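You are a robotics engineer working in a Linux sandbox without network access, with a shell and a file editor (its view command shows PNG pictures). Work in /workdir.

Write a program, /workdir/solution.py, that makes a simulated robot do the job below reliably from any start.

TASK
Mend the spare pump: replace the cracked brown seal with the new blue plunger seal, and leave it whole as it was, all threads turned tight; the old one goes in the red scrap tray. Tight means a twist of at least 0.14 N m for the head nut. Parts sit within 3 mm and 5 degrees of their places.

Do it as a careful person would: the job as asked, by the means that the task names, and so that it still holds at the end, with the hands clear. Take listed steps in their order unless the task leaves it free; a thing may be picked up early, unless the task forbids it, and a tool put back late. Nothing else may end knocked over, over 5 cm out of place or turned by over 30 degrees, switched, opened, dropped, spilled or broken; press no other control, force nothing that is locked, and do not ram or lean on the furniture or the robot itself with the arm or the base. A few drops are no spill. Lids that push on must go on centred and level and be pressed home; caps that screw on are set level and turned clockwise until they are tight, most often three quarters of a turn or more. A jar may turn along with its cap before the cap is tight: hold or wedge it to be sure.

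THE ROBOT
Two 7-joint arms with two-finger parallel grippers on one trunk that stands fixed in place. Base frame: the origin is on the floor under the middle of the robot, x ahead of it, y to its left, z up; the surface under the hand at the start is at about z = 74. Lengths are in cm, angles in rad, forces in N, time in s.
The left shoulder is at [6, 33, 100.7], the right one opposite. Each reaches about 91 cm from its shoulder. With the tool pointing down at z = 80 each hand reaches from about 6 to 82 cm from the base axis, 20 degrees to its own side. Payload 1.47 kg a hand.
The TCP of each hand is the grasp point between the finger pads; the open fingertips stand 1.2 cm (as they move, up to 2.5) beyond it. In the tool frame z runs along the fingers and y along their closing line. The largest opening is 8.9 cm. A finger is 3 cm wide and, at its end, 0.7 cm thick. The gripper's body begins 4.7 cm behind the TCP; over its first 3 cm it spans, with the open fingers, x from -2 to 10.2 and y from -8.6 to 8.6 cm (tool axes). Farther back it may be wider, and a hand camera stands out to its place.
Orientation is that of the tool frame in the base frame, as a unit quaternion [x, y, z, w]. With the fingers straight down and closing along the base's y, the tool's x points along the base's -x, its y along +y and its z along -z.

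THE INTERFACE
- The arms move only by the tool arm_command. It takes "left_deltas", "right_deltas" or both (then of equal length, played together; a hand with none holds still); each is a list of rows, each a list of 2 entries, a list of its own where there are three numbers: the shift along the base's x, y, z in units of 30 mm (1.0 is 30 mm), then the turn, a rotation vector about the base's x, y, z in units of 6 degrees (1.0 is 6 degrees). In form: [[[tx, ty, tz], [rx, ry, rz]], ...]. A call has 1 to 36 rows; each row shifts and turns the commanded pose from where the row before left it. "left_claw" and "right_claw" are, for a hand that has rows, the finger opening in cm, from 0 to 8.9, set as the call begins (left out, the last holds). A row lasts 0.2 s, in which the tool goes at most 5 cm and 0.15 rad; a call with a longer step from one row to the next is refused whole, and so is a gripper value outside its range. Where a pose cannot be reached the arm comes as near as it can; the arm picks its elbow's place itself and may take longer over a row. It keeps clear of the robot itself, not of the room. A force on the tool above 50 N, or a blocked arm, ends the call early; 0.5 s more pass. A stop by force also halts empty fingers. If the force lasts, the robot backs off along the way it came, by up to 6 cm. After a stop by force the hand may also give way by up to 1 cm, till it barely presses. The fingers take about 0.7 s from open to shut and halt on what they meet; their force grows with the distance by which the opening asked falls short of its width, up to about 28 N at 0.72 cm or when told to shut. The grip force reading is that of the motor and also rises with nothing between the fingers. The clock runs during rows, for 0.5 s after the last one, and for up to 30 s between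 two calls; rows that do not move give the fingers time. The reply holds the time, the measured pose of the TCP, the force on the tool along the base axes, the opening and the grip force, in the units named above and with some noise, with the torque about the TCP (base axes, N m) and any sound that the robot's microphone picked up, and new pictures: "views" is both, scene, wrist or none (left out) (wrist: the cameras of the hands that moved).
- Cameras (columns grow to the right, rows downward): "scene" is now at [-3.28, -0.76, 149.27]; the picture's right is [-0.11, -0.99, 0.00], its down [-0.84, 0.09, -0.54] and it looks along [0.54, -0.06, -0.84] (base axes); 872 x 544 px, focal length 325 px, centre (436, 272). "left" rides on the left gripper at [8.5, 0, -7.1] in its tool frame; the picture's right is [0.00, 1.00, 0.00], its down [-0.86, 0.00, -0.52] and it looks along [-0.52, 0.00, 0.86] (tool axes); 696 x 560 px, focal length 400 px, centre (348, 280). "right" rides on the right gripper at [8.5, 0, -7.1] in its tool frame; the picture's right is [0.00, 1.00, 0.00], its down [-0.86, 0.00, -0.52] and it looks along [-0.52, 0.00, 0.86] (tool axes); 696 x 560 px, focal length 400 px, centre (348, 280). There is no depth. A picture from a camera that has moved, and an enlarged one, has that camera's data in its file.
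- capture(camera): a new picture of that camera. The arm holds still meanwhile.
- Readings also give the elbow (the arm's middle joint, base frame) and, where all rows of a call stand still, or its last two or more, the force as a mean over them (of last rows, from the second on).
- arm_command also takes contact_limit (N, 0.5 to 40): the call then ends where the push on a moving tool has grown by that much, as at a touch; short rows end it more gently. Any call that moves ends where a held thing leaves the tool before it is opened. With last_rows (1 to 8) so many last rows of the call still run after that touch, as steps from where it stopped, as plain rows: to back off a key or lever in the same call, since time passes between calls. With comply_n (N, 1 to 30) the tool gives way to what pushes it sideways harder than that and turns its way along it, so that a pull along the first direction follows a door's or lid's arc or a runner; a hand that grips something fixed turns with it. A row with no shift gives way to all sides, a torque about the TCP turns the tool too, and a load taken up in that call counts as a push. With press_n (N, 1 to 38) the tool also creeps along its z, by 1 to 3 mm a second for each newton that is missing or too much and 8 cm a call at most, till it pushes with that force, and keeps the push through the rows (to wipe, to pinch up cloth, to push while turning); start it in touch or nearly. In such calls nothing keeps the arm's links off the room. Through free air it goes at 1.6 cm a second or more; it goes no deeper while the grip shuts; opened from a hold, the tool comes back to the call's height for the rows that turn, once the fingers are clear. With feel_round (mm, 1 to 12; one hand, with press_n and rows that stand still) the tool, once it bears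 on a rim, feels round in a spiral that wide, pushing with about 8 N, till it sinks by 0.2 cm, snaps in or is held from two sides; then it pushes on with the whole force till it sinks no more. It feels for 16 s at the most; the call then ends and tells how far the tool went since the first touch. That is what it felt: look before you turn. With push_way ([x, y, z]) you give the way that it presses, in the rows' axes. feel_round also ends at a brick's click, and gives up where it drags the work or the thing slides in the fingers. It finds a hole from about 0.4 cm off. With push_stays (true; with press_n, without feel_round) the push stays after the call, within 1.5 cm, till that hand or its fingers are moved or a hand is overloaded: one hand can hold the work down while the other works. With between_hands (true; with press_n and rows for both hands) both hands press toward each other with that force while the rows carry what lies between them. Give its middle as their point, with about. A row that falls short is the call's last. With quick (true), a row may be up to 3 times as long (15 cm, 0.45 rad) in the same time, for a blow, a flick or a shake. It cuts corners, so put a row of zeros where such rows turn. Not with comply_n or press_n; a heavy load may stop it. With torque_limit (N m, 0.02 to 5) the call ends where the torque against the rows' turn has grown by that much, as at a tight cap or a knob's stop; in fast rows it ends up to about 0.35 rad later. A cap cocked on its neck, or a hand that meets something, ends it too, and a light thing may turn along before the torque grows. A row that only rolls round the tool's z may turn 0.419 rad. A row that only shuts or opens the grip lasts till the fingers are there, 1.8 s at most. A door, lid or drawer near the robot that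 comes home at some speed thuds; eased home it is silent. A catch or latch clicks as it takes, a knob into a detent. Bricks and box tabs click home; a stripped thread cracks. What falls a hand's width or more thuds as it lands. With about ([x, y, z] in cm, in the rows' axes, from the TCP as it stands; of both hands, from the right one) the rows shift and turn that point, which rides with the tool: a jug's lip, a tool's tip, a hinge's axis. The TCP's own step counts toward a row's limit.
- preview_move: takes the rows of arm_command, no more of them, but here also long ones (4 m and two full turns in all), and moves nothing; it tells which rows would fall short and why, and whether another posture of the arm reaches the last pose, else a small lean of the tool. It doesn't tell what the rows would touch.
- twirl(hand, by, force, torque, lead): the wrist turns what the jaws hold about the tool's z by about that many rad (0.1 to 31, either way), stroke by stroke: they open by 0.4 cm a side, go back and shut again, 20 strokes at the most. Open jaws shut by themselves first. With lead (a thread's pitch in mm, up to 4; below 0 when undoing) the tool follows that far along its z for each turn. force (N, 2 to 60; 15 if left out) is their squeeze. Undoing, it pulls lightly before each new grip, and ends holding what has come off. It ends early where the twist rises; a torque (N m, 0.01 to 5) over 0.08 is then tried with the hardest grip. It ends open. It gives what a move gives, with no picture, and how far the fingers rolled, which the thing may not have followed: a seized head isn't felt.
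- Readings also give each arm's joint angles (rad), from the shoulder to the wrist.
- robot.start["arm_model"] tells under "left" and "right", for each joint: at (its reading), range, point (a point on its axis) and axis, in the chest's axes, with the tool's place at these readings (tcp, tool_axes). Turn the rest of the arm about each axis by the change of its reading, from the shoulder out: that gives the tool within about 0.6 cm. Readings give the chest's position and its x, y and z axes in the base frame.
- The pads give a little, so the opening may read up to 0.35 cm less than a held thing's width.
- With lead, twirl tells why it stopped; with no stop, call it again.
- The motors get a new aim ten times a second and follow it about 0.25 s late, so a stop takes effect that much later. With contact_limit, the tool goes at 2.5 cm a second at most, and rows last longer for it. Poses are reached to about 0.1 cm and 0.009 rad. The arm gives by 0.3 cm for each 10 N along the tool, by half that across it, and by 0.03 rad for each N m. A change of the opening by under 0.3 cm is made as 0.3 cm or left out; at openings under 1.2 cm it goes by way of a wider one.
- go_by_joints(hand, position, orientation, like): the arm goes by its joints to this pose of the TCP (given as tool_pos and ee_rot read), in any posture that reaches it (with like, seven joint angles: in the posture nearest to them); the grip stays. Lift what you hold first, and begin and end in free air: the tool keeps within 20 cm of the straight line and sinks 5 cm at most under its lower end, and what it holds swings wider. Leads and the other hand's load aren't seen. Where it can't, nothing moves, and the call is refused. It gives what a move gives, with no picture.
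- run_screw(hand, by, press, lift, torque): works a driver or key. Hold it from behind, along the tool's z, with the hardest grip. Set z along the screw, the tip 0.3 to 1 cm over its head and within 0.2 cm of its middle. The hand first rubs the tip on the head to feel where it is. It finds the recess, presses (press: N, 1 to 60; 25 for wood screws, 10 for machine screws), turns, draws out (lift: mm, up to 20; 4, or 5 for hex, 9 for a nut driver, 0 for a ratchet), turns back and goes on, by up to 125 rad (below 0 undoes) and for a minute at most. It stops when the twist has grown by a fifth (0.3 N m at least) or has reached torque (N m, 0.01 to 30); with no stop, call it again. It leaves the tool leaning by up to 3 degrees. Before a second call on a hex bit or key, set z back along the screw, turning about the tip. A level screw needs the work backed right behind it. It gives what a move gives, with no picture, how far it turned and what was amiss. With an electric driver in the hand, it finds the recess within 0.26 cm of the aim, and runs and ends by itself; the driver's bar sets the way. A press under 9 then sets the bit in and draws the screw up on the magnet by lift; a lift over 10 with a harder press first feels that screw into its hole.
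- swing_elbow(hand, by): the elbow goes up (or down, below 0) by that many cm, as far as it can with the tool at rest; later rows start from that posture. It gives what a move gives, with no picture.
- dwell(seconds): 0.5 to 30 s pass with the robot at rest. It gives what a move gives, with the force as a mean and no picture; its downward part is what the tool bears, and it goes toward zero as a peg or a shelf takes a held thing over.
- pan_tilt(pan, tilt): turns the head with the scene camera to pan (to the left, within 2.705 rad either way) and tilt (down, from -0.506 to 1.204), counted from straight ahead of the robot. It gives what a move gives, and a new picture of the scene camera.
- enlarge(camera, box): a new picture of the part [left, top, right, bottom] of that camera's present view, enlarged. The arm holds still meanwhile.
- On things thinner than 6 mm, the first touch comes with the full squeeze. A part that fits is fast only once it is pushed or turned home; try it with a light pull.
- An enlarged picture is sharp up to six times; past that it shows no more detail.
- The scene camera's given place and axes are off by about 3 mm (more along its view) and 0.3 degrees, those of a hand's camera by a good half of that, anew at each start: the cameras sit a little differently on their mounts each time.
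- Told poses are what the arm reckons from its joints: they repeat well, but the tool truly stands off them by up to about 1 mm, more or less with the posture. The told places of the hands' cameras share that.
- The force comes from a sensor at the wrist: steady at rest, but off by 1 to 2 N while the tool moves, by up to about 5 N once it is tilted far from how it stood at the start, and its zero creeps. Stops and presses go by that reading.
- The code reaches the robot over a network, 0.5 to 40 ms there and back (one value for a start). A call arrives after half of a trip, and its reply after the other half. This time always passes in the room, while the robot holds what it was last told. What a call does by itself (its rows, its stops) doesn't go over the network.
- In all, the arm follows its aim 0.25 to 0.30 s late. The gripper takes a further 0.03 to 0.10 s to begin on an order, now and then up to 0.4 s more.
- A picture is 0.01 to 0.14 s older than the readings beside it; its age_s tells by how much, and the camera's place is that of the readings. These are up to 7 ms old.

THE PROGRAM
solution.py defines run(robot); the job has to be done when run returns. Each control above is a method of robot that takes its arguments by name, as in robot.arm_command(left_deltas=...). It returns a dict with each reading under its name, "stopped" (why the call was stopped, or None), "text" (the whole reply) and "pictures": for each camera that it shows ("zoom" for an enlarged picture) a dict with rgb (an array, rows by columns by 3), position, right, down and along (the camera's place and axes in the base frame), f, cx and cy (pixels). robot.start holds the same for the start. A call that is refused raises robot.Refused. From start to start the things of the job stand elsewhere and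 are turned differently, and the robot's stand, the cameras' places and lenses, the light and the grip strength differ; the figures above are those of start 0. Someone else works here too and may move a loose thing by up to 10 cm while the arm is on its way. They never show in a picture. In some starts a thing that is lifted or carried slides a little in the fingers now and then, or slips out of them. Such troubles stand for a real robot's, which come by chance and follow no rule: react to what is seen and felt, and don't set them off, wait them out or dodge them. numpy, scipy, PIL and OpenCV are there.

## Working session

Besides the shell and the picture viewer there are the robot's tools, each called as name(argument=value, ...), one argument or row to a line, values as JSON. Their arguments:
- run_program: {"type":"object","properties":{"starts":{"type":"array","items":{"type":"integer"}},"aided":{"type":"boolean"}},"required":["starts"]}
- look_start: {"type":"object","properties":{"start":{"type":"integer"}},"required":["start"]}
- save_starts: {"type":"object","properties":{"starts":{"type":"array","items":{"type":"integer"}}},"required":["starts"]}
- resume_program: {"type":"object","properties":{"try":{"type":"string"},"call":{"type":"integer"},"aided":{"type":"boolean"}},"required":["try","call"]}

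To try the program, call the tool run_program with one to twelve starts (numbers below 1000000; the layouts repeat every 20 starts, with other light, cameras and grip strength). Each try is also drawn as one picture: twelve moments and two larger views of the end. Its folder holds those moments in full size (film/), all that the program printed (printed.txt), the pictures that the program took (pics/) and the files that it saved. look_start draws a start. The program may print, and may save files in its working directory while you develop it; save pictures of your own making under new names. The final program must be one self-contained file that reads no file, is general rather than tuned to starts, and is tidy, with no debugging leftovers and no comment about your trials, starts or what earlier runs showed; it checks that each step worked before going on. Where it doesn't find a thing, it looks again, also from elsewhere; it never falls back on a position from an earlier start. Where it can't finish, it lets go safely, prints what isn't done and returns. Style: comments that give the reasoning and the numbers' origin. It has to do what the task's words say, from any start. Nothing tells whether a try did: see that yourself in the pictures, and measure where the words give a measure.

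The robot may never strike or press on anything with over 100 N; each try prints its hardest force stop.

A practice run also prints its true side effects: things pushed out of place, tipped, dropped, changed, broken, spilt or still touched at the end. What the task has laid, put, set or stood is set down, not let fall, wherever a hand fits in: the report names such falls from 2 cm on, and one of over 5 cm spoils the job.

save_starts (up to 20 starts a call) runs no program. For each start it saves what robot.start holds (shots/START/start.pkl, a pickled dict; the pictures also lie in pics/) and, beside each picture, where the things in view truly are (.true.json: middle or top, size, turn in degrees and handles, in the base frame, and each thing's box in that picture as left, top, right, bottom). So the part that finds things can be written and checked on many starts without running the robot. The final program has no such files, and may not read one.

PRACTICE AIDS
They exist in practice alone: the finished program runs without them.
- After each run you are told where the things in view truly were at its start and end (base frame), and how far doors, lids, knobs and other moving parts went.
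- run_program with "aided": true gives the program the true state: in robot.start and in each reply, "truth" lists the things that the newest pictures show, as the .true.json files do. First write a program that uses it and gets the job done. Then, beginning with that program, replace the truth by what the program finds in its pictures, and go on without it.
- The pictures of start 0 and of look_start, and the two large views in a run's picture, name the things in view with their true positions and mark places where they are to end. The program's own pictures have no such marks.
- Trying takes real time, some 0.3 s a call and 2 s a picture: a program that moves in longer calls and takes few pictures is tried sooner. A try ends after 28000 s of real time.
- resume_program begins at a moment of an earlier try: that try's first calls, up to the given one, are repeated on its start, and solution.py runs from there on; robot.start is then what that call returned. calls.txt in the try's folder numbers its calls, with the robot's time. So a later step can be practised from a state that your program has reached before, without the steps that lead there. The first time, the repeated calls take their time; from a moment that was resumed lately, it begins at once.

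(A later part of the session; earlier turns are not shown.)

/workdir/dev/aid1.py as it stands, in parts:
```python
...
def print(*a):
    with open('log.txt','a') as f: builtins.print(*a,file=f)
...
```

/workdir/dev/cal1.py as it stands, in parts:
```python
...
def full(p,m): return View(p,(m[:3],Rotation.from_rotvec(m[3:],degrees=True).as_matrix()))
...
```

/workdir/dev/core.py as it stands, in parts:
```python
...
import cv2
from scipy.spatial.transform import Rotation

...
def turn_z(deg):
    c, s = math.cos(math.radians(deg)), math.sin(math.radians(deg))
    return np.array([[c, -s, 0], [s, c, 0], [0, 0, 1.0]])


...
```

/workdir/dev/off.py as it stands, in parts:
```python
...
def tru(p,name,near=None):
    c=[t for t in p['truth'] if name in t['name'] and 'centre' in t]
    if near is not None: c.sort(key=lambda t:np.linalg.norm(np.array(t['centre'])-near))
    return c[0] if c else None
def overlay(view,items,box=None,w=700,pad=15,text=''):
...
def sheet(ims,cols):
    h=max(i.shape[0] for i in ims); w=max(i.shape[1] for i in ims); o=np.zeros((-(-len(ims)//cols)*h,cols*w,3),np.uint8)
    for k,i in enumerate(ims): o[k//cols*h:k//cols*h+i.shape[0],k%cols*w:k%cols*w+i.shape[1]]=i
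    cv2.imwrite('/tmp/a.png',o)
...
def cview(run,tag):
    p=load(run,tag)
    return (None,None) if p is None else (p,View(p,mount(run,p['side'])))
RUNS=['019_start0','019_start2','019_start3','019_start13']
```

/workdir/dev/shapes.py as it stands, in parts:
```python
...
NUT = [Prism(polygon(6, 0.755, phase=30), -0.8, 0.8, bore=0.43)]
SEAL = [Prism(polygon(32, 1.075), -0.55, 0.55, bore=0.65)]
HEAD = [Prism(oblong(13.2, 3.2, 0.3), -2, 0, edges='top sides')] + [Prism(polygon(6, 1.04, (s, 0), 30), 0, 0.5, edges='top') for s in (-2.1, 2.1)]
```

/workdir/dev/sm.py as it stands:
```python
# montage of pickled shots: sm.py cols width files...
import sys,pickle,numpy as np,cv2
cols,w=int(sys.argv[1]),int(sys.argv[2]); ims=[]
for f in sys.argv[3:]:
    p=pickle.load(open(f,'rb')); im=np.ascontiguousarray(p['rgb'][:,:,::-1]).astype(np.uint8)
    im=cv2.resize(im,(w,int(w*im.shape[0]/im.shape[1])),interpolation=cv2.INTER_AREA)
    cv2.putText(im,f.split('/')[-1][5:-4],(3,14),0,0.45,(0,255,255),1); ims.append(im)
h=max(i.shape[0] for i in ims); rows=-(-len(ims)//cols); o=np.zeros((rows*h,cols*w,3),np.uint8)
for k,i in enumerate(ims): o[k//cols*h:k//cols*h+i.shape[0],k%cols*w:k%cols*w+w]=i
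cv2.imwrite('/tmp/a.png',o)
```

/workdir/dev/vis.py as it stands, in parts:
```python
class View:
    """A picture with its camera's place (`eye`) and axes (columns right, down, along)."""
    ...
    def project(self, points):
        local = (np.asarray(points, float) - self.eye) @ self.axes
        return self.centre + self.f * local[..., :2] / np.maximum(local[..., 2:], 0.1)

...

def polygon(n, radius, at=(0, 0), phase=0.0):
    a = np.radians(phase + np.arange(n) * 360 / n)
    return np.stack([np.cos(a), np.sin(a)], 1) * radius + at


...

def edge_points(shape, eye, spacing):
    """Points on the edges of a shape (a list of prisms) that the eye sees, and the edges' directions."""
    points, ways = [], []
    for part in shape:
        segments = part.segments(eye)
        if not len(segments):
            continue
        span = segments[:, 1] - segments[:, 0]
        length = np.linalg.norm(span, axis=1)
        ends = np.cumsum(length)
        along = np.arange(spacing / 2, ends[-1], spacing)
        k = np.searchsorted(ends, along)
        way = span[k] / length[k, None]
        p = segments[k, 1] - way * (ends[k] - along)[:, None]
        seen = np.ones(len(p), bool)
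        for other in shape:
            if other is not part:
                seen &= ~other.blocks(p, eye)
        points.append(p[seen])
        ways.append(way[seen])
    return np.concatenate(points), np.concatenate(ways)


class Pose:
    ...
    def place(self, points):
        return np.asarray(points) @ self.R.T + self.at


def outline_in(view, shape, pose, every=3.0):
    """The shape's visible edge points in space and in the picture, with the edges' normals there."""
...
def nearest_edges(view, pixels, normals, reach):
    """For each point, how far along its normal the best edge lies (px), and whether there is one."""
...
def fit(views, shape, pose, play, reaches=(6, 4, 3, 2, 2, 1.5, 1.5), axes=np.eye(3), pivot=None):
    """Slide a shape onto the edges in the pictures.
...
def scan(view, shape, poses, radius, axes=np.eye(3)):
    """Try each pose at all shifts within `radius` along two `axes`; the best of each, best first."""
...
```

```bash
cd /workdir
cd runs/019_start0; python3 ../../dev/sm.py 4 390 *019_stack_up* *022_stack_low* *024_open* *043_stack_see* *064_wrench* *065_wrench* *066_wrench* *067_wr* *069_wr0* *070_wr0* *075_wr_back* *028_tray*
```

```text
(no output)
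```

View /tmp/a.png

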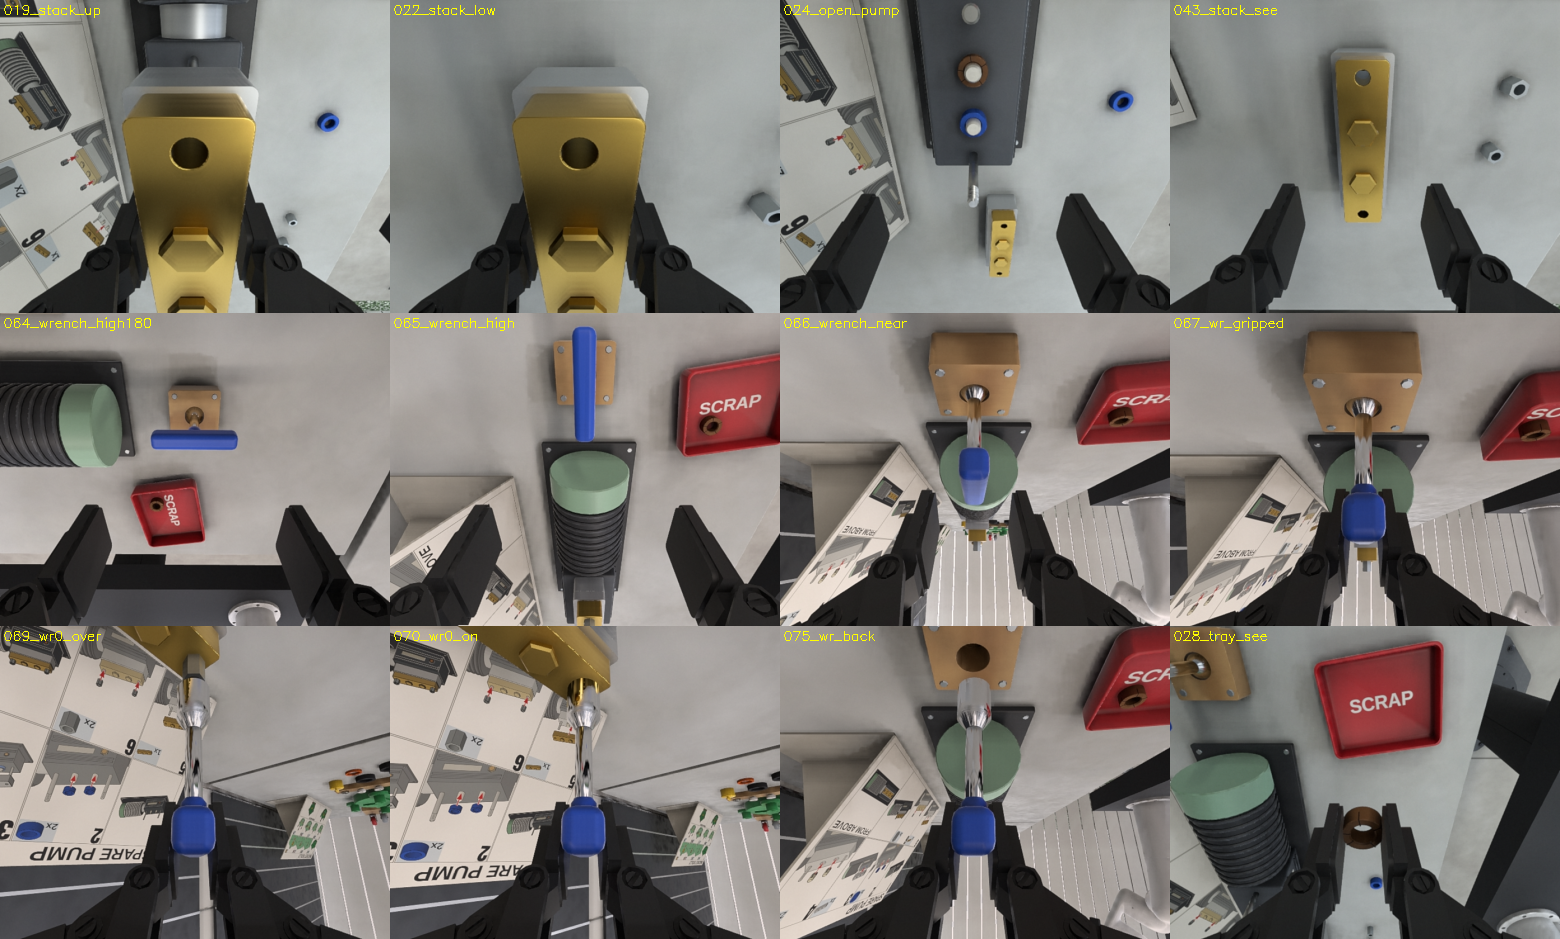

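```bash
cd /workdir; python3 - <<'E'
s=open('dev/vis.py').read()
a=s.index('def polygon('); b=s.index('def edge_points(')
s=s[:a]+'''def ring(radius, z, at=(0, 0), sides=32):
    """Corners of a level regular polygon; a hexagon has its flats toward x."""
    a = np.radians(30 + np.arange(sides) * 360 / sides)
    return np.column_stack([at[0] + radius * np.cos(a), at[1] + radius * np.sin(a), np.full(sides, z)])


def oblong(length, width, corner, z, at=(0, 0)):
    """Outline of a level rectangle with rounded corners."""
    a = np.radians([quarter * 90 + k * 22.5 for quarter in range(4) for k in range(5)])
    signs = np.repeat([[1, 1], [-1, 1], [-1, -1], [1, -1]], 5, 0)
    flat = signs * [length / 2 - corner, width / 2 - corner] + corner * np.column_stack([np.cos(a), np.sin(a)])
    return np.column_stack([flat + at, np.full(20, z)])


class Solid:
    """The convex hull of some outlines. It shows its silhouette and, from above, its `rims`."""

    def __init__(self, *outlines, rims=()):
        self.corners, self.rims = np.concatenate(outlines), rims
        self.faces = np.unique(ConvexHull(self.corners).equations.round(6), axis=0)

    def segments(self, eye):
        rays = self.corners - eye
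        sight = rays.mean(0)
        sideways = np.linalg.svd(sight[None])[2][1:]
        flat = rays @ sideways.T / (rays @ sight)[:, None]
        loops = [self.corners[ConvexHull(flat).vertices]] + [rim for rim in self.rims if eye[2] > rim[0, 2]]
        return np.concatenate([np.stack([loop, np.roll(loop, -1, 0)], 1) for loop in loops])

    def blocks(self, points, eye):
        """Whether the sight line from each point to the eye passes through the solid."""
        outside = points @ self.faces[:, :3].T + self.faces[:, 3]
        rate = (eye - points) @ self.faces[:, :3].T
        cross = -outside / np.where(abs(rate) < 1e-9, 1e-9, rate)
        return np.where(rate >= 0, cross, 1).min(1) - np.where(rate < 0, cross, 0).max(1).clip(0) > 1e-3


'''+s[b:]
s=s.replace("""        if not len(segments):
            continue
""","")
s=s.replace("way = span[k] / length[k, None]","way = span[k] / length[k, None]")
open('dev/vis.py','w').write(s)
s=open('dev/core.py').read()
s=s.replace("from scipy.spatial.transform","from scipy.spatial import ConvexHull\nfrom scipy.spatial.transform")
open('dev/core.py','w').write(s)
E
cat > dev/shapes.py <<'E'


def finger_shape():
    shape = []
    for side in (1, -1):
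        for length, width, corner, tip, faces in ((4.0, 2.935, 0.29, 1.095, (4.452, 4.567)), (1.8, 3.416, 0.37, 1.071, (4.567, 5.048))):
            shape.append(Solid(*[oblong(length, width, corner, side * y, (tip - length / 2, 0.05))[:, [1, 2, 0]] for y in faces]))
    return shape


def find_mount(picture, pos, R):
    view, shape = View(picture), finger_shape()
    guesses = [Pose(pos + depth * view.axes[:, 2], R) for depth in np.arange(-0.6, 0.61, 0.15)]
    rough = scan(view, shape, guesses, 0.6, view.axes)[0]
    seen = fit([view], shape, rough, [0.5, 0.5, 0.5, 0.17, 0.17, 0.17], axes=view.axes, pivot=view.eye)
    back = R @ seen.R.T
    eye = pos + back @ (view.eye - seen.at)
    return (view.axes.T @ (eye - view.eye), view.axes.T @ back @ view.axes), seen.match


def nut_shape(r=0.755, h=0.8, bore=0.43):
    top = ring(r, h, sides=6)
    return [Solid(ring(r, -h, sides=6), top, rims=[top, ring(bore, h)])]


def seal_shape(r=1.075, h=0.55, bore=0.65, bevel=0.06):
    return [Solid(ring(r - bevel, -h), ring(r, bevel - h), ring(r, h - bevel), ring(r - bevel, h), rims=[ring(bore, h)])]


def head_shape(l=13.2, w=3.2, corner=0.3, bevel=0.05, cap=1.04, caph=0.5, hole=0.5, span=5.6):
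    top = oblong(l - 2 * bevel, w - 2 * bevel, corner - bevel, 0)
    body = Solid(oblong(l, w, corner, -2), oblong(l, w, corner, -bevel), top, rims=[top] + [ring(hole, 0, (s, 0)) for s in (span, -span)])
    return [body] + [Solid(ring(cap, 0, (s, 0), 6), ring(cap, caph, (s, 0), 6)) for s in (2.1, -2.1)]


def case_shape(l=13.6, w=4.2, corner=0.35):
    top = oblong(l, w, corner, -2)
    return [Solid(oblong(l, w, corner, -5.2), top, rims=[top])]


def plunger_shape(r=0.6, h=1.65, r2=0.45, h2=1.9):
    return [Solid(ring(r, 0), ring(r, h), ring(r2, h2))]


def wrench_shape(l=8, w=1.6, round_=0.35, r=1.1, h=2.6, shaft=0.45, cone=3.3, drop=9.5):
    handle = [oblong(l - 2 * round_ * (1 - math.cos(a)), w - 2 * round_ * (1 - math.cos(a)), round_ * math.cos(a) + 1e-3, side * (w / 2 - round_ * (1 - math.sin(a))) + drop)
              for side in (1, -1) for a in np.radians([0, 30, 60, 90])]
    return [Solid(*handle), Solid(ring(r, 0), ring(r, h), ring(shaft, cone)), Solid(ring(shaft, cone - 0.1), ring(shaft, drop - w / 2 + 0.1))]


NUT, SEAL, HEAD, CASE, PLUNGER, WRENCH = nut_shape(), seal_shape(), head_shape(), case_shape(), plunger_shape(), wrench_shape()
E
cat > dev/dims.py <<'E'
exec(open('/workdir/dev/off.py').read())
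import inspect
def segdist(view,shape,pose,q,n):
    S=np.concatenate([p.segments((view.eye-pose.at)@pose.R) for p in shape]); S=view.project(pose.place(S.reshape(-1,3))).reshape(-1,2,2)
    a=S[:,0]; d=S[:,1]-a; L2=(d*d).sum(1)+1e-12
    t=(((q[:,None]-a)*d).sum(2)/L2).clip(0,1); e=q[:,None]-a-t[...,None]*d
    par=abs((n[:,None]*d).sum(2))/np.sqrt(L2)
    k=((e*e).sum(2)+(par>.6)*100).argmin(1); return (e[np.arange(len(q)),k]*n).sum(1)
def refine(make,obs,sig=(.07,.07,.07,.5,.5,1),reaches=(5,4,3,2,2,1.5),hold=(),**init):
    P={k:v.default for k,v in inspect.signature(make).parameters.items()}; P.update(init); names=[k for k in P if k not in hold]
    D=np.array([P[k] for k in names],float); D0=D.copy(); M=np.zeros((len(obs),6)); sg=np.array(sig)
    mk=lambda D: make(**{**P,**dict(zip(names,D))})
    ps=lambda i,m: Pose(obs[i][1].at+m[:3],Rotation.from_rotvec(m[3:],degrees=True).as_matrix()@obs[i][1].R)
    for reach in reaches:
        sh=mk(D); shs=[mk(D+1e-3*e) for e in np.eye(len(D))]; N=len(D)+M.size; H=np.zeros((N,N)); b=np.zeros(N); ms=[]
        for i,(v,_) in enumerate(obs):
            po=ps(i,M[i]); X,px,n=outline_in(v,sh,po); g,st=nearest_edges(v,px,n,reach); ok=st>0; q=(px+g[:,None]*n)[ok]; n=n[ok]
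            r=segdist(v,sh,po,q,n); ms.append((abs(g[ok])<1).sum()/len(g))
            J=np.array([(segdist(v,s,po,q,n)-r)/1e-3 for s in shs]+[(segdist(v,sh,ps(i,M[i]+1e-3*e),q,n)-r)/1e-3 for e in np.eye(6)]).T
            w=np.minimum(1,st[ok]/.2)/(1+(r/(.3*reach))**2)**2*(abs(J).max(1)<1.5*v.f/4); ix=np.r_[:len(D),len(D)+6*i:len(D)+6*i+6]
            H[np.ix_(ix,ix)]+=(J.T*w)@J; b[ix]-=(J.T*w)@r; H[ix[-6:],ix[-6:]]+=1/sg**2; b[ix[-6:]]-=M[i]/sg**2
        H[range(len(D)),range(len(D))]+=400
        x=np.linalg.solve(H,b); D=D+x[:len(D)]; M=M+x[len(D):].reshape(-1,6)
    print(make.__name__,dict(zip(names,D.round(3).tolist())),'match',np.round([min(ms),np.mean(ms)],2),'offs',M[:,:3].mean(0),M[:,:3].std(0))
    return mk(D),[ps(i,M[i]) for i in range(len(obs))]
E
cat > /tmp/t5.py <<'E'
exec(open('/workdir/dev/dims.py').read())
def coll(tags,name,dz=0,runs=RUNS,f=None):
    o=[]
    for run in runs:
        for tag in tags.split():
            p,v=cview(run,tag)
            if p is None: continue
            t=tru(p,name,p['pos'])
            if t is None or t['tilt']>1 or ('up' in tag and np.linalg.norm(t['centre']-p['pos'])>6): continue
            c=np.array(t['centre'])+[0,0,dz]
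            o.append((v,Pose(f(c) if f else c,turn_z(t['yaw']))))
    return o
ims=[]
def do(make,o,show=(0,),**k):
    sh,ps=refine(make,o,**k)
    for i in show: ims.append(overlay(o[i][0],[(sh,ps[i])],w=380))
do(nut_shape,coll('nut0_over nut1_over nut0_low nutb0_see nutb1_see nut1_up','nut'),(2,))
do(seal_shape,coll('blue_see blue_high_see','blue',.05))
do(seal_shape,coll('brown_up brown_carried','brown',.0))
do(head_shape,coll('stack_up stack_low stack_see','pump head',.75),(1,2))
do(case_shape,coll('stack_up stack_low','seal case',3.6))
do(wrench_shape,coll('wr_up wr_back','wrench',-5.15,RUNS[:2]),(0,1),hold=('drop',))
sheet(ims,4)
E
python3 /tmp/t5.py
```

```text
Traceback (most recent call last):
  File "/tmp/t5.py", line 17, in <module>
    do(nut_shape,coll('nut0_over nut1_over nut0_low nutb0_see nutb1_see nut1_up','nut'),(2,))
    ~~^^^^^^^^^^^^^^^^^^^^^^^^^^^^^^^^^^^^^^^^^^^^^^^^^^^^^^^^^^^^^^^^^^^^^^^^^^^^^^^^^^^^^^^
  File "/tmp/t5.py", line 15, in do
    sh,ps=refine(make,o,**k)
          ~~~~~~^^^^^^^^^^^^
  File "<string>", line 17, in refine
  File "<string>", line 128, in nearest_edges
  File "<string>", line 128, in <genexpr>
  File "<string>", line 26, in sample
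cv2.error: OpenCV(4.12.0) /io/opencv/modules/imgproc/src/imgwarp.cpp:1703: error: (-215:Assertion failed) !_map1.empty() in function 'remap'
```

View /tmp/a.png

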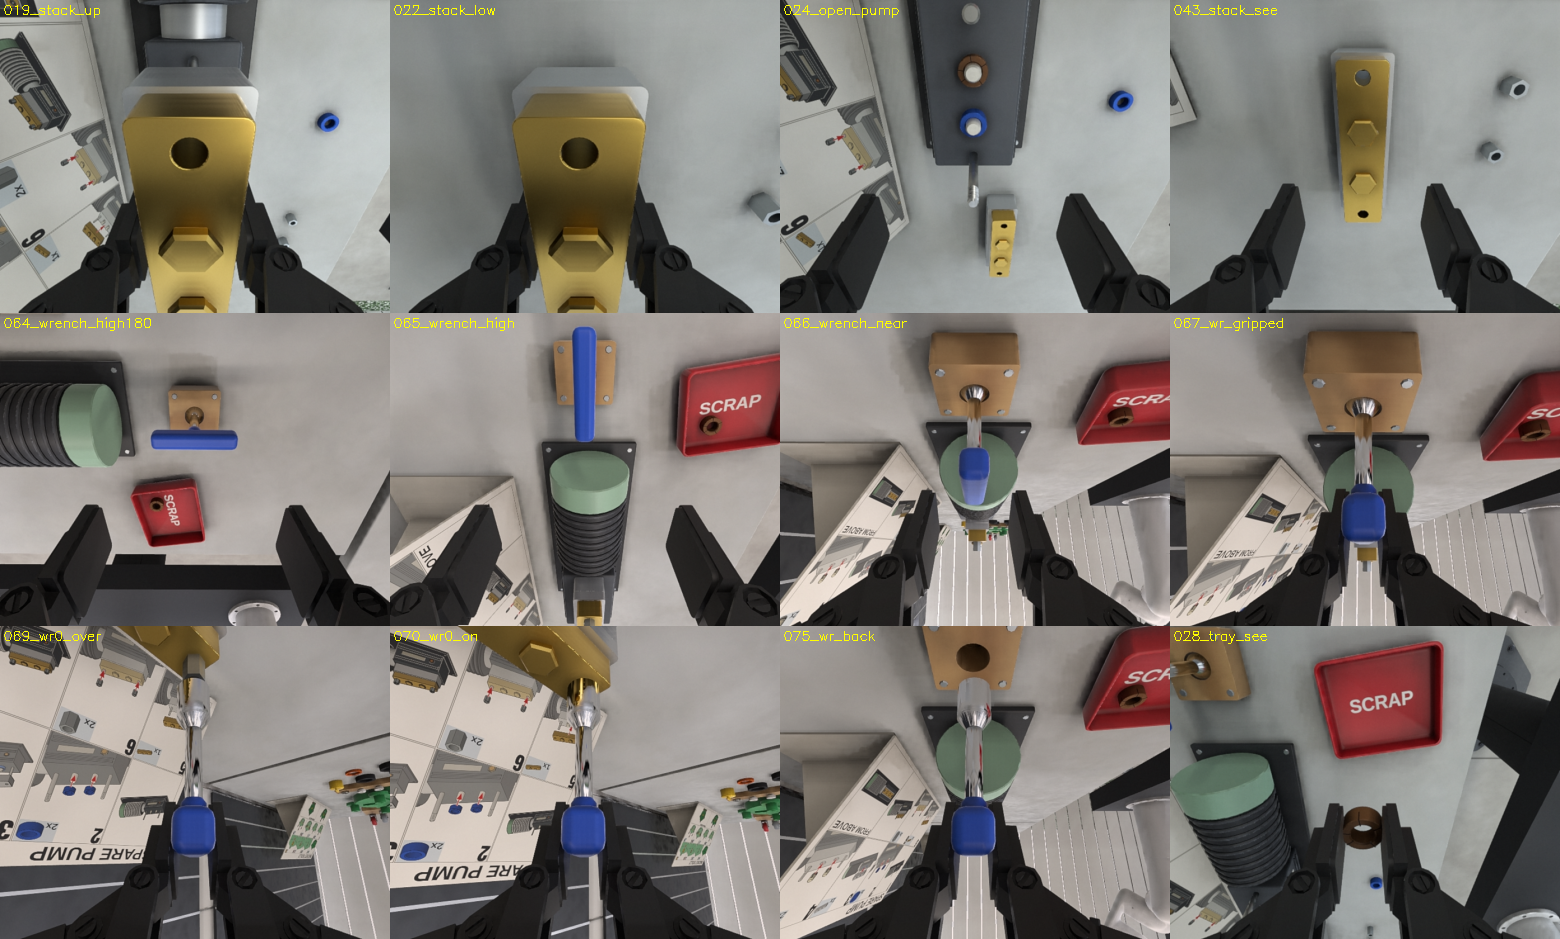

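```bash
cd /workdir; ls; ls dev; cat dev/core.py
```

```text
dev
pics
runs
shots
solution.py
start0
aid1.py
cal1.py
core.py
dims.py
e1.py
e10.py
e11.py
e12.py
e13.py
e14.py
e15.py
e16.py
e2.py
e3.py
e4.py
e5.py
e6.py
e7.py
e8.py
e9.py
lg.sh
lib0.py
mont.py
off.py
sc.py
shapes.py
sm.py
vis.py
import math
import numpy as np
import cv2
from scipy.spatial import ConvexHull
from scipy.spatial.transform import Rotation

TABLE = 74.0
STILL = [[0, 0, 0], [0, 0, 0]]


def turn_z(deg):
    c, s = math.cos(math.radians(deg)), math.sin(math.radians(deg))
    return np.array([[c, -s, 0], [s, c, 0], [0, 0, 1.0]])


def attitude(yaw, lean=0.0):
    c, s = math.cos(math.radians(lean)), math.sin(math.radians(lean))
    return turn_z(yaw) @ np.array([[-c, 0, s], [0, 1, 0], [-s, 0, -c]])


def wrap(angle, period=360.0):
    return (angle + period / 2) % period - period / 2


class Hand:
    def __init__(self, robot, side, readings):
        self.robot, self.side, self.readings = robot, side, readings
        self.yaw = self.lean = 0.0
        self._note(readings)

    def _note(self, reply):
        self.readings.update({k: v for k, v in reply.items() if k.startswith(('left_', 'right_', 'time'))})
        R = self.R
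        rough = (150 + math.degrees(self._read('joint angles')[6])) * (1 if self.side == 'left' else -1)
        self.yaw = rough + wrap(math.degrees(math.atan2(-R[0, 1], R[1, 1])) - rough)
        z = turn_z(-self.yaw) @ R[:, 2]
        self.lean = math.degrees(math.atan2(z[0], -z[2]))
        return reply

    def _read(self, key):
        return np.array(self.readings[f'{self.side}_{key}'], float)

    pos = property(lambda self: self._read('tool_pos'))
    R = property(lambda self: Rotation.from_quat(self._read('ee_rot')).as_matrix())
    force = property(lambda self: self._read('contact_force'))
    torque = property(lambda self: self._read('wrist_torque'))
    opening = property(lambda self: float(self._read('opening')))

    def rows(self, rows, claw=None, **options):
        options[self.side + '_deltas'] = rows
        if claw is not None:
            options[self.side + '_claw'] = float(claw)
        return self._note(self.robot.arm_command(**options))

    def go(self, target, yaw=None, lean=None, pace=3.0, claw=None, touch=None, exact=False, tip=(0, 0, 0)):
        yaw = self.yaw if yaw is None else yaw
        lean = self.lean if lean is None else lean
        tip, target = np.array(tip, float), np.array(target, float)
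        p, R, yaw0, lean0 = self.pos, self.R, self.yaw, self.lean
        first = p + R @ tip
        swing = math.hypot(yaw - yaw0, lean - lean0)
        n = max(1, math.ceil((np.linalg.norm(target - first) + math.radians(swing) * np.linalg.norm(tip)) / pace), math.ceil(swing / 7.5))
        rows = []
        for k in range(1, n + 1):
            s = k / n
            Rk = attitude(yaw0 + s * (yaw - yaw0), lean0 + s * (lean - lean0))
            pk = first + s * (target - first) - Rk @ tip
            rows.append([((pk - p) / 3).tolist(), (Rotation.from_matrix(Rk @ R.T).as_rotvec(degrees=True) / 6).tolist()])
            p, R = pk, Rk
        options = {} if touch is None else {'contact_limit': touch}
        if touch is None:
            rows += [STILL] * 2
        for k in range(0, len(rows), 36):
            reply = self.rows(rows[k:k + 36], claw if k == 0 else None, **options)
            if reply['stopped']:
                print('   stop:', reply['stopped'][:110], self.pos, round(self.yaw), self.force)
                return reply['stopped']
        for _ in range(3 if exact else 0):
            miss = np.linalg.norm(self.pos + self.R @ tip - target)
            askew = np.linalg.norm(Rotation.from_matrix(R @ self.R.T).as_rotvec(degrees=True))
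            print('      exact', round(miss, 3), round(askew, 2)) if DEBUG > 1 else 0
            if miss < 0.025 and askew < 0.2:
                break
            self.go(target, yaw, lean, tip=tip)
        return None

    def shift(self, step, **options):
        return self.go(self.pos + np.array(step, float), **options)

    def claw(self, opening):
        self.rows([STILL], opening)

    def rest(self, seconds=0.5):
        self._note(self.robot.dwell(seconds=seconds))

    def twirl(self, **options):
        return self._note(self.robot.twirl(hand=self.side, **options))
```

```bash
cd /workdir; cat dev/vis.py; cat dev/shapes.py
```

```text
class View:
    """A picture with its camera's place (`eye`) and axes (columns right, down, along)."""

    def __init__(self, picture, mount=(np.zeros(3), np.eye(3))):
        self.rgb = np.asarray(picture['rgb'], np.float32)
        told = np.array([picture['right'], picture['down'], picture['along']], float).T
        self.eye = np.array(picture['position'], float) + told @ mount[0]
        self.axes = told @ mount[1]
        self.f, self.centre = picture['f'], np.array([picture['cx'], picture['cy']]) - PIXEL_HALF
        self.smooth = cv2.GaussianBlur(self.rgb, (0, 0), 0.7)
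        self.open = np.ones(self.rgb.shape[:2], np.uint8)

    def project(self, points):
        local = (np.asarray(points, float) - self.eye) @ self.axes
        return self.centre + self.f * local[..., :2] / np.maximum(local[..., 2:], 0.1)

    def on_level(self, pixels, z):
        flat = (np.asarray(pixels, float) - self.centre) / self.f
        ray = np.concatenate([flat, np.ones_like(flat[..., :1])], -1) @ self.axes.T
        return self.eye + ray * (z - self.eye[2]) / np.minimum(ray[..., 2:], -1e-3)

    def sample(self, image, pixels):
        grid = np.asarray(pixels, np.float32).reshape(-1, pixels.shape[-2], 2)
        values = cv2.remap(image, grid, None, cv2.INTER_LINEAR, borderMode=cv2.BORDER_CONSTANT)
        return values.reshape(pixels.shape[:-1] + image.shape[2:])

    def shows(self, points):
        return self.sample(self.open, self.project(points)) > 0

    def hide(self, corners):
        cv2.fillConvexPoly(self.open, cv2.convexHull(self.project(corners).round().astype(np.int32)), 0)


def ring(radius, z, at=(0, 0), sides=32):
    """Corners of a level regular polygon; a hexagon has its flats toward x."""
    a = np.radians(30 + np.arange(sides) * 360 / sides)
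    return np.column_stack([at[0] + radius * np.cos(a), at[1] + radius * np.sin(a), np.full(sides, z)])


def oblong(length, width, corner, z, at=(0, 0)):
    """Outline of a level rectangle with rounded corners."""
    a = np.radians([quarter * 90 + k * 22.5 for quarter in range(4) for k in range(5)])
    signs = np.repeat([[1, 1], [-1, 1], [-1, -1], [1, -1]], 5, 0)
    flat = signs * [length / 2 - corner, width / 2 - corner] + corner * np.column_stack([np.cos(a), np.sin(a)])
    return np.column_stack([flat + at, np.full(20, z)])


class Solid:
    """The convex hull of some outlines. It shows its silhouette and, from above, its `rims`."""

    def __init__(self, *outlines, rims=()):
        self.corners, self.rims = np.concatenate(outlines), rims
        self.faces = np.unique(ConvexHull(self.corners).equations.round(6), axis=0)

    def segments(self, eye):
        rays = self.corners - eye
        sight = rays.mean(0)
        sideways = np.linalg.svd(sight[None])[2][1:]
        flat = rays @ sideways.T / (rays @ sight)[:, None]
        loops = [self.corners[ConvexHull(flat).vertices]] + [rim for rim in self.rims if eye[2] > rim[0, 2]]
        return np.concatenate([np.stack([loop, np.roll(loop, -1, 0)], 1) for loop in loops])

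    def blocks(self, points, eye):
        """Whether the sight line from each point to the eye passes through the solid."""
        outside = points @ self.faces[:, :3].T + self.faces[:, 3]
        rate = (eye - points) @ self.faces[:, :3].T
        cross = -outside / np.where(abs(rate) < 1e-9, 1e-9, rate)
        return np.where(rate >= 0, cross, 1).min(1) - np.where(rate < 0, cross, 0).max(1).clip(0) > 1e-3


def edge_points(shape, eye, spacing):
    """Points on the edges of a shape (a list of prisms) that the eye sees, and the edges' directions."""
    points, ways = [], []
    for part in shape:
        segments = part.segments(eye)
        span = segments[:, 1] - segments[:, 0]
        length = np.linalg.norm(span, axis=1)
        ends = np.cumsum(length)
        along = np.arange(spacing / 2, ends[-1], spacing)
        k = np.searchsorted(ends, along)
        way = span[k] / length[k, None]
        p = segments[k, 1] - way * (ends[k] - along)[:, None]
        seen = np.ones(len(p), bool)
        for other in shape:
            if other is not part:
                seen &= ~other.blocks(p, eye)
        points.append(p[seen])
        ways.append(way[seen])
    return np.concatenate(points), np.concatenate(ways)


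class Pose:
    def __init__(self, at, R=np.eye(3)):
        self.at, self.R = np.array(at, float), R
        self.match = 0.0

    yaw = property(lambda self: math.degrees(math.atan2(self.R[1, 0], self.R[0, 0])))
    tilt = property(lambda self: math.degrees(math.acos(min(1.0, self.R[2, 2]))))

    def place(self, points):
        return np.asarray(points) @ self.R.T + self.at


def outline_in(view, shape, pose, every=3.0):
    """The shape's visible edge points in space and in the picture, with the edges' normals there."""
    spacing = every * np.linalg.norm(pose.at - view.eye) / view.f
    points, ways = edge_points(shape, (view.eye - pose.at) @ pose.R, spacing)
    points, ways = pose.place(points), ways @ pose.R.T
    seen = view.shows(points)
    points, ways = points[seen], ways[seen]
    pixels = view.project(points)
    tangent = view.project(points + 0.01 * ways) - pixels
    tangent /= np.linalg.norm(tangent, axis=1)[:, None] + 1e-12
    return points, pixels, tangent[:, ::-1] * [1, -1]


def contrast(ahead, behind):
    return np.linalg.norm(ahead - behind, axis=-1) / (np.linalg.norm(ahead + behind, axis=-1) / 2 + 40)


def nearest_edges(view, pixels, normals, reach):
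    """For each point, how far along its normal the best edge lies (px), and whether there is one."""
    steps = np.arange(-reach - 1.5, reach + 1.6, 0.5)
    line = pixels[:, None] + steps[:, None] * normals[:, None]
    tangent = normals[:, None, ::-1] * [1, -1]
    colours = sum(view.sample(view.smooth, line + k * tangent) for k in (-1, 0, 1)) / 3
    slope = np.linalg.norm(colours[:, 4:] - colours[:, :-4], axis=-1)
    strength = contrast(colours[:, 4:], colours[:, :-4])[:, 1:-1]
    before, peak, after = slope[:, :-2], slope[:, 1:-1], slope[:, 2:]
    offsets = steps[3:-3] + 0.25 * (before - after) / np.minimum(before - 2 * peak + after, -1e-6)
    merit = np.sqrt(strength) * np.exp(-0.5 * (steps[3:-3] / (0.7 * reach)) ** 2)
    merit *= (peak >= before) & (peak > after) & (strength > 0.035)
    best = merit.argmax(1)
    rows = np.arange(len(best))
    return offsets[rows, best], strength[rows, best] * (merit[rows, best] > 0)


def fit(views, shape, pose, play, reaches=(6, 4, 3, 2, 2, 1.5, 1.5), axes=np.eye(3), pivot=None):
    """Slide a shape onto the edges in the pictures.

    `play` is how far it may plausibly shift (cm) along and turn (degrees) about the three `axes`.
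    The result's `match` is the share of its edge points that have an edge within a pixel.
    """
    pose = Pose(pose.at, pose.R)
    scale = np.concatenate([play[:3], np.radians(play[3:])])
    moved = np.zeros(6)
    for reach in reaches:
        centre = pose.at if pivot is None else pivot
        rows, gaps, trust, total = [], [], [], 0
        for view in views:
            points, pixels, normals = outline_in(view, shape, pose)
            if len(points) < 8:
                continue
            gap, strength = nearest_edges(view, pixels, normals, reach)
            found = strength > 0
            trust.append(np.minimum(1, strength[found] / 0.2))
            motions = [np.tile(a, (len(points), 1)) for a in axes.T] + [np.cross(a, points - centre) for a in axes.T]
            slopes = [((view.project(points + 1e-4 * m) - pixels) * normals).sum(1) / 1e-4 for m in motions]
            rows.append(np.array(slopes).T[found] * scale)
            gaps.append(gap[found])
            total += len(points)
        if not rows:
            return pose
        rows, gaps, trust = np.concatenate(rows), np.concatenate(gaps), np.concatenate(trust)
        step = np.zeros(6)
        for _ in range(4):
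            weight = 4 * trust / (1 + ((gaps - rows @ step) / (0.25 * reach)) ** 2) ** 2
            step = np.linalg.solve((rows.T * weight) @ rows + np.eye(6), (rows.T * weight) @ gaps - moved)
        moved += step
        turn = Rotation.from_rotvec(axes @ (step * scale)[3:]).as_matrix()
        pose.at = centre + turn @ (pose.at - centre) + axes @ (step * scale)[:3]
        pose.R = turn @ pose.R
        pose.match = (abs(gaps - rows @ step) < 1).sum() / total
    return pose


def edge_tensor(view):
    blurred = cv2.GaussianBlur(view.rgb, (0, 0), 1.2)
    level = np.linalg.norm(blurred, axis=2, keepdims=True) + 40
    gx, gy = (cv2.Sobel(blurred, cv2.CV_32F, k, 1 - k, scale=0.125) / level for k in (1, 0))
    return np.dstack([(gx * gx).sum(2), (gx * gy).sum(2), (gy * gy).sum(2)])


def scan(view, shape, poses, radius, axes=np.eye(3)):
    """Try each pose at all shifts within `radius` along two `axes`; the best of each, best first."""
    if not hasattr(view, 'tensor'):
        view.tensor = edge_tensor(view)
    results = []
    for pose in poses:
        points, _, normals = outline_in(view, shape, pose)
        if len(points) < 8:
            continue
        keep = slice(None, None, 1 + len(points) // 150)
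        points, (nx, ny) = points[keep], normals[keep].T
        pitch = 1.5 * np.linalg.norm(pose.at - view.eye) / view.f
        line = np.arange(-int(radius / pitch), int(radius / pitch) + 1) * pitch
        shifts = np.stack(np.meshgrid(line, line), -1).reshape(-1, 2) @ axes.T[:2]
        xx, xy, yy = np.moveaxis(view.sample(view.tensor, view.project(points + shifts[:, None])), -1, 0)
        across = np.sqrt((xx * nx * nx + 2 * xy * nx * ny + yy * ny * ny).clip(0))
        along = np.sqrt((xx + yy - across ** 2).clip(0))
        score = ((across - along) / (across + along + 0.02)).mean(1)
        best = Pose(pose.at + shifts[score.argmax()], pose.R)
        best.match = score.max()
        results.append(best)
    return sorted(results, key=lambda p: -p.match)


def finger_shape():
    shape = []
    for side in (1, -1):
        for length, width, corner, tip, faces in ((4.0, 2.935, 0.29, 1.095, (4.452, 4.567)), (1.8, 3.416, 0.37, 1.071, (4.567, 5.048))):
            shape.append(Solid(*[oblong(length, width, corner, side * y, (tip - length / 2, 0.05))[:, [1, 2, 0]] for y in faces]))
    return shape


def find_mount(picture, pos, R):
    view, shape = View(picture), finger_shape()
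    guesses = [Pose(pos + depth * view.axes[:, 2], R) for depth in np.arange(-0.6, 0.61, 0.15)]
    rough = scan(view, shape, guesses, 0.6, view.axes)[0]
    seen = fit([view], shape, rough, [0.5, 0.5, 0.5, 0.17, 0.17, 0.17], axes=view.axes, pivot=view.eye)
    back = R @ seen.R.T
    eye = pos + back @ (view.eye - seen.at)
    return (view.axes.T @ (eye - view.eye), view.axes.T @ back @ view.axes), seen.match


def nut_shape(r=0.755, h=0.8, bore=0.43):
    top = ring(r, h, sides=6)
    return [Solid(ring(r, -h, sides=6), top, rims=[top, ring(bore, h)])]


def seal_shape(r=1.075, h=0.55, bore=0.65, bevel=0.06):
    return [Solid(ring(r - bevel, -h), ring(r, bevel - h), ring(r, h - bevel), ring(r - bevel, h), rims=[ring(bore, h)])]


def head_shape(l=13.2, w=3.2, corner=0.3, bevel=0.05, cap=1.04, caph=0.5, hole=0.5, span=5.6):
    top = oblong(l - 2 * bevel, w - 2 * bevel, corner - bevel, 0)
    body = Solid(oblong(l, w, corner, -2), oblong(l, w, corner, -bevel), top, rims=[top] + [ring(hole, 0, (s, 0)) for s in (span, -span)])
    return [body] + [Solid(ring(cap, 0, (s, 0), 6), ring(cap, caph, (s, 0), 6)) for s in (2.1, -2.1)]


def case_shape(l=13.6, w=4.2, corner=0.35):
    top = oblong(l, w, corner, -2)
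    return [Solid(oblong(l, w, corner, -5.2), top, rims=[top])]


def plunger_shape(r=0.6, h=1.65, r2=0.45, h2=1.9):
    return [Solid(ring(r, 0), ring(r, h), ring(r2, h2))]


def wrench_shape(l=8, w=1.6, round_=0.35, r=1.1, h=2.6, shaft=0.45, cone=3.3, drop=9.5):
    handle = [oblong(l - 2 * round_ * (1 - math.cos(a)), w - 2 * round_ * (1 - math.cos(a)), round_ * math.cos(a) + 1e-3, side * (w / 2 - round_ * (1 - math.sin(a))) + drop)
              for side in (1, -1) for a in np.radians([0, 30, 60, 90])]
    return [Solid(*handle), Solid(ring(r, 0), ring(r, h), ring(shaft, cone)), Solid(ring(shaft, cone - 0.1), ring(shaft, drop - w / 2 + 0.1))]


NUT, SEAL, HEAD, CASE, PLUNGER, WRENCH = nut_shape(), seal_shape(), head_shape(), case_shape(), plunger_shape(), wrench_shape()
```

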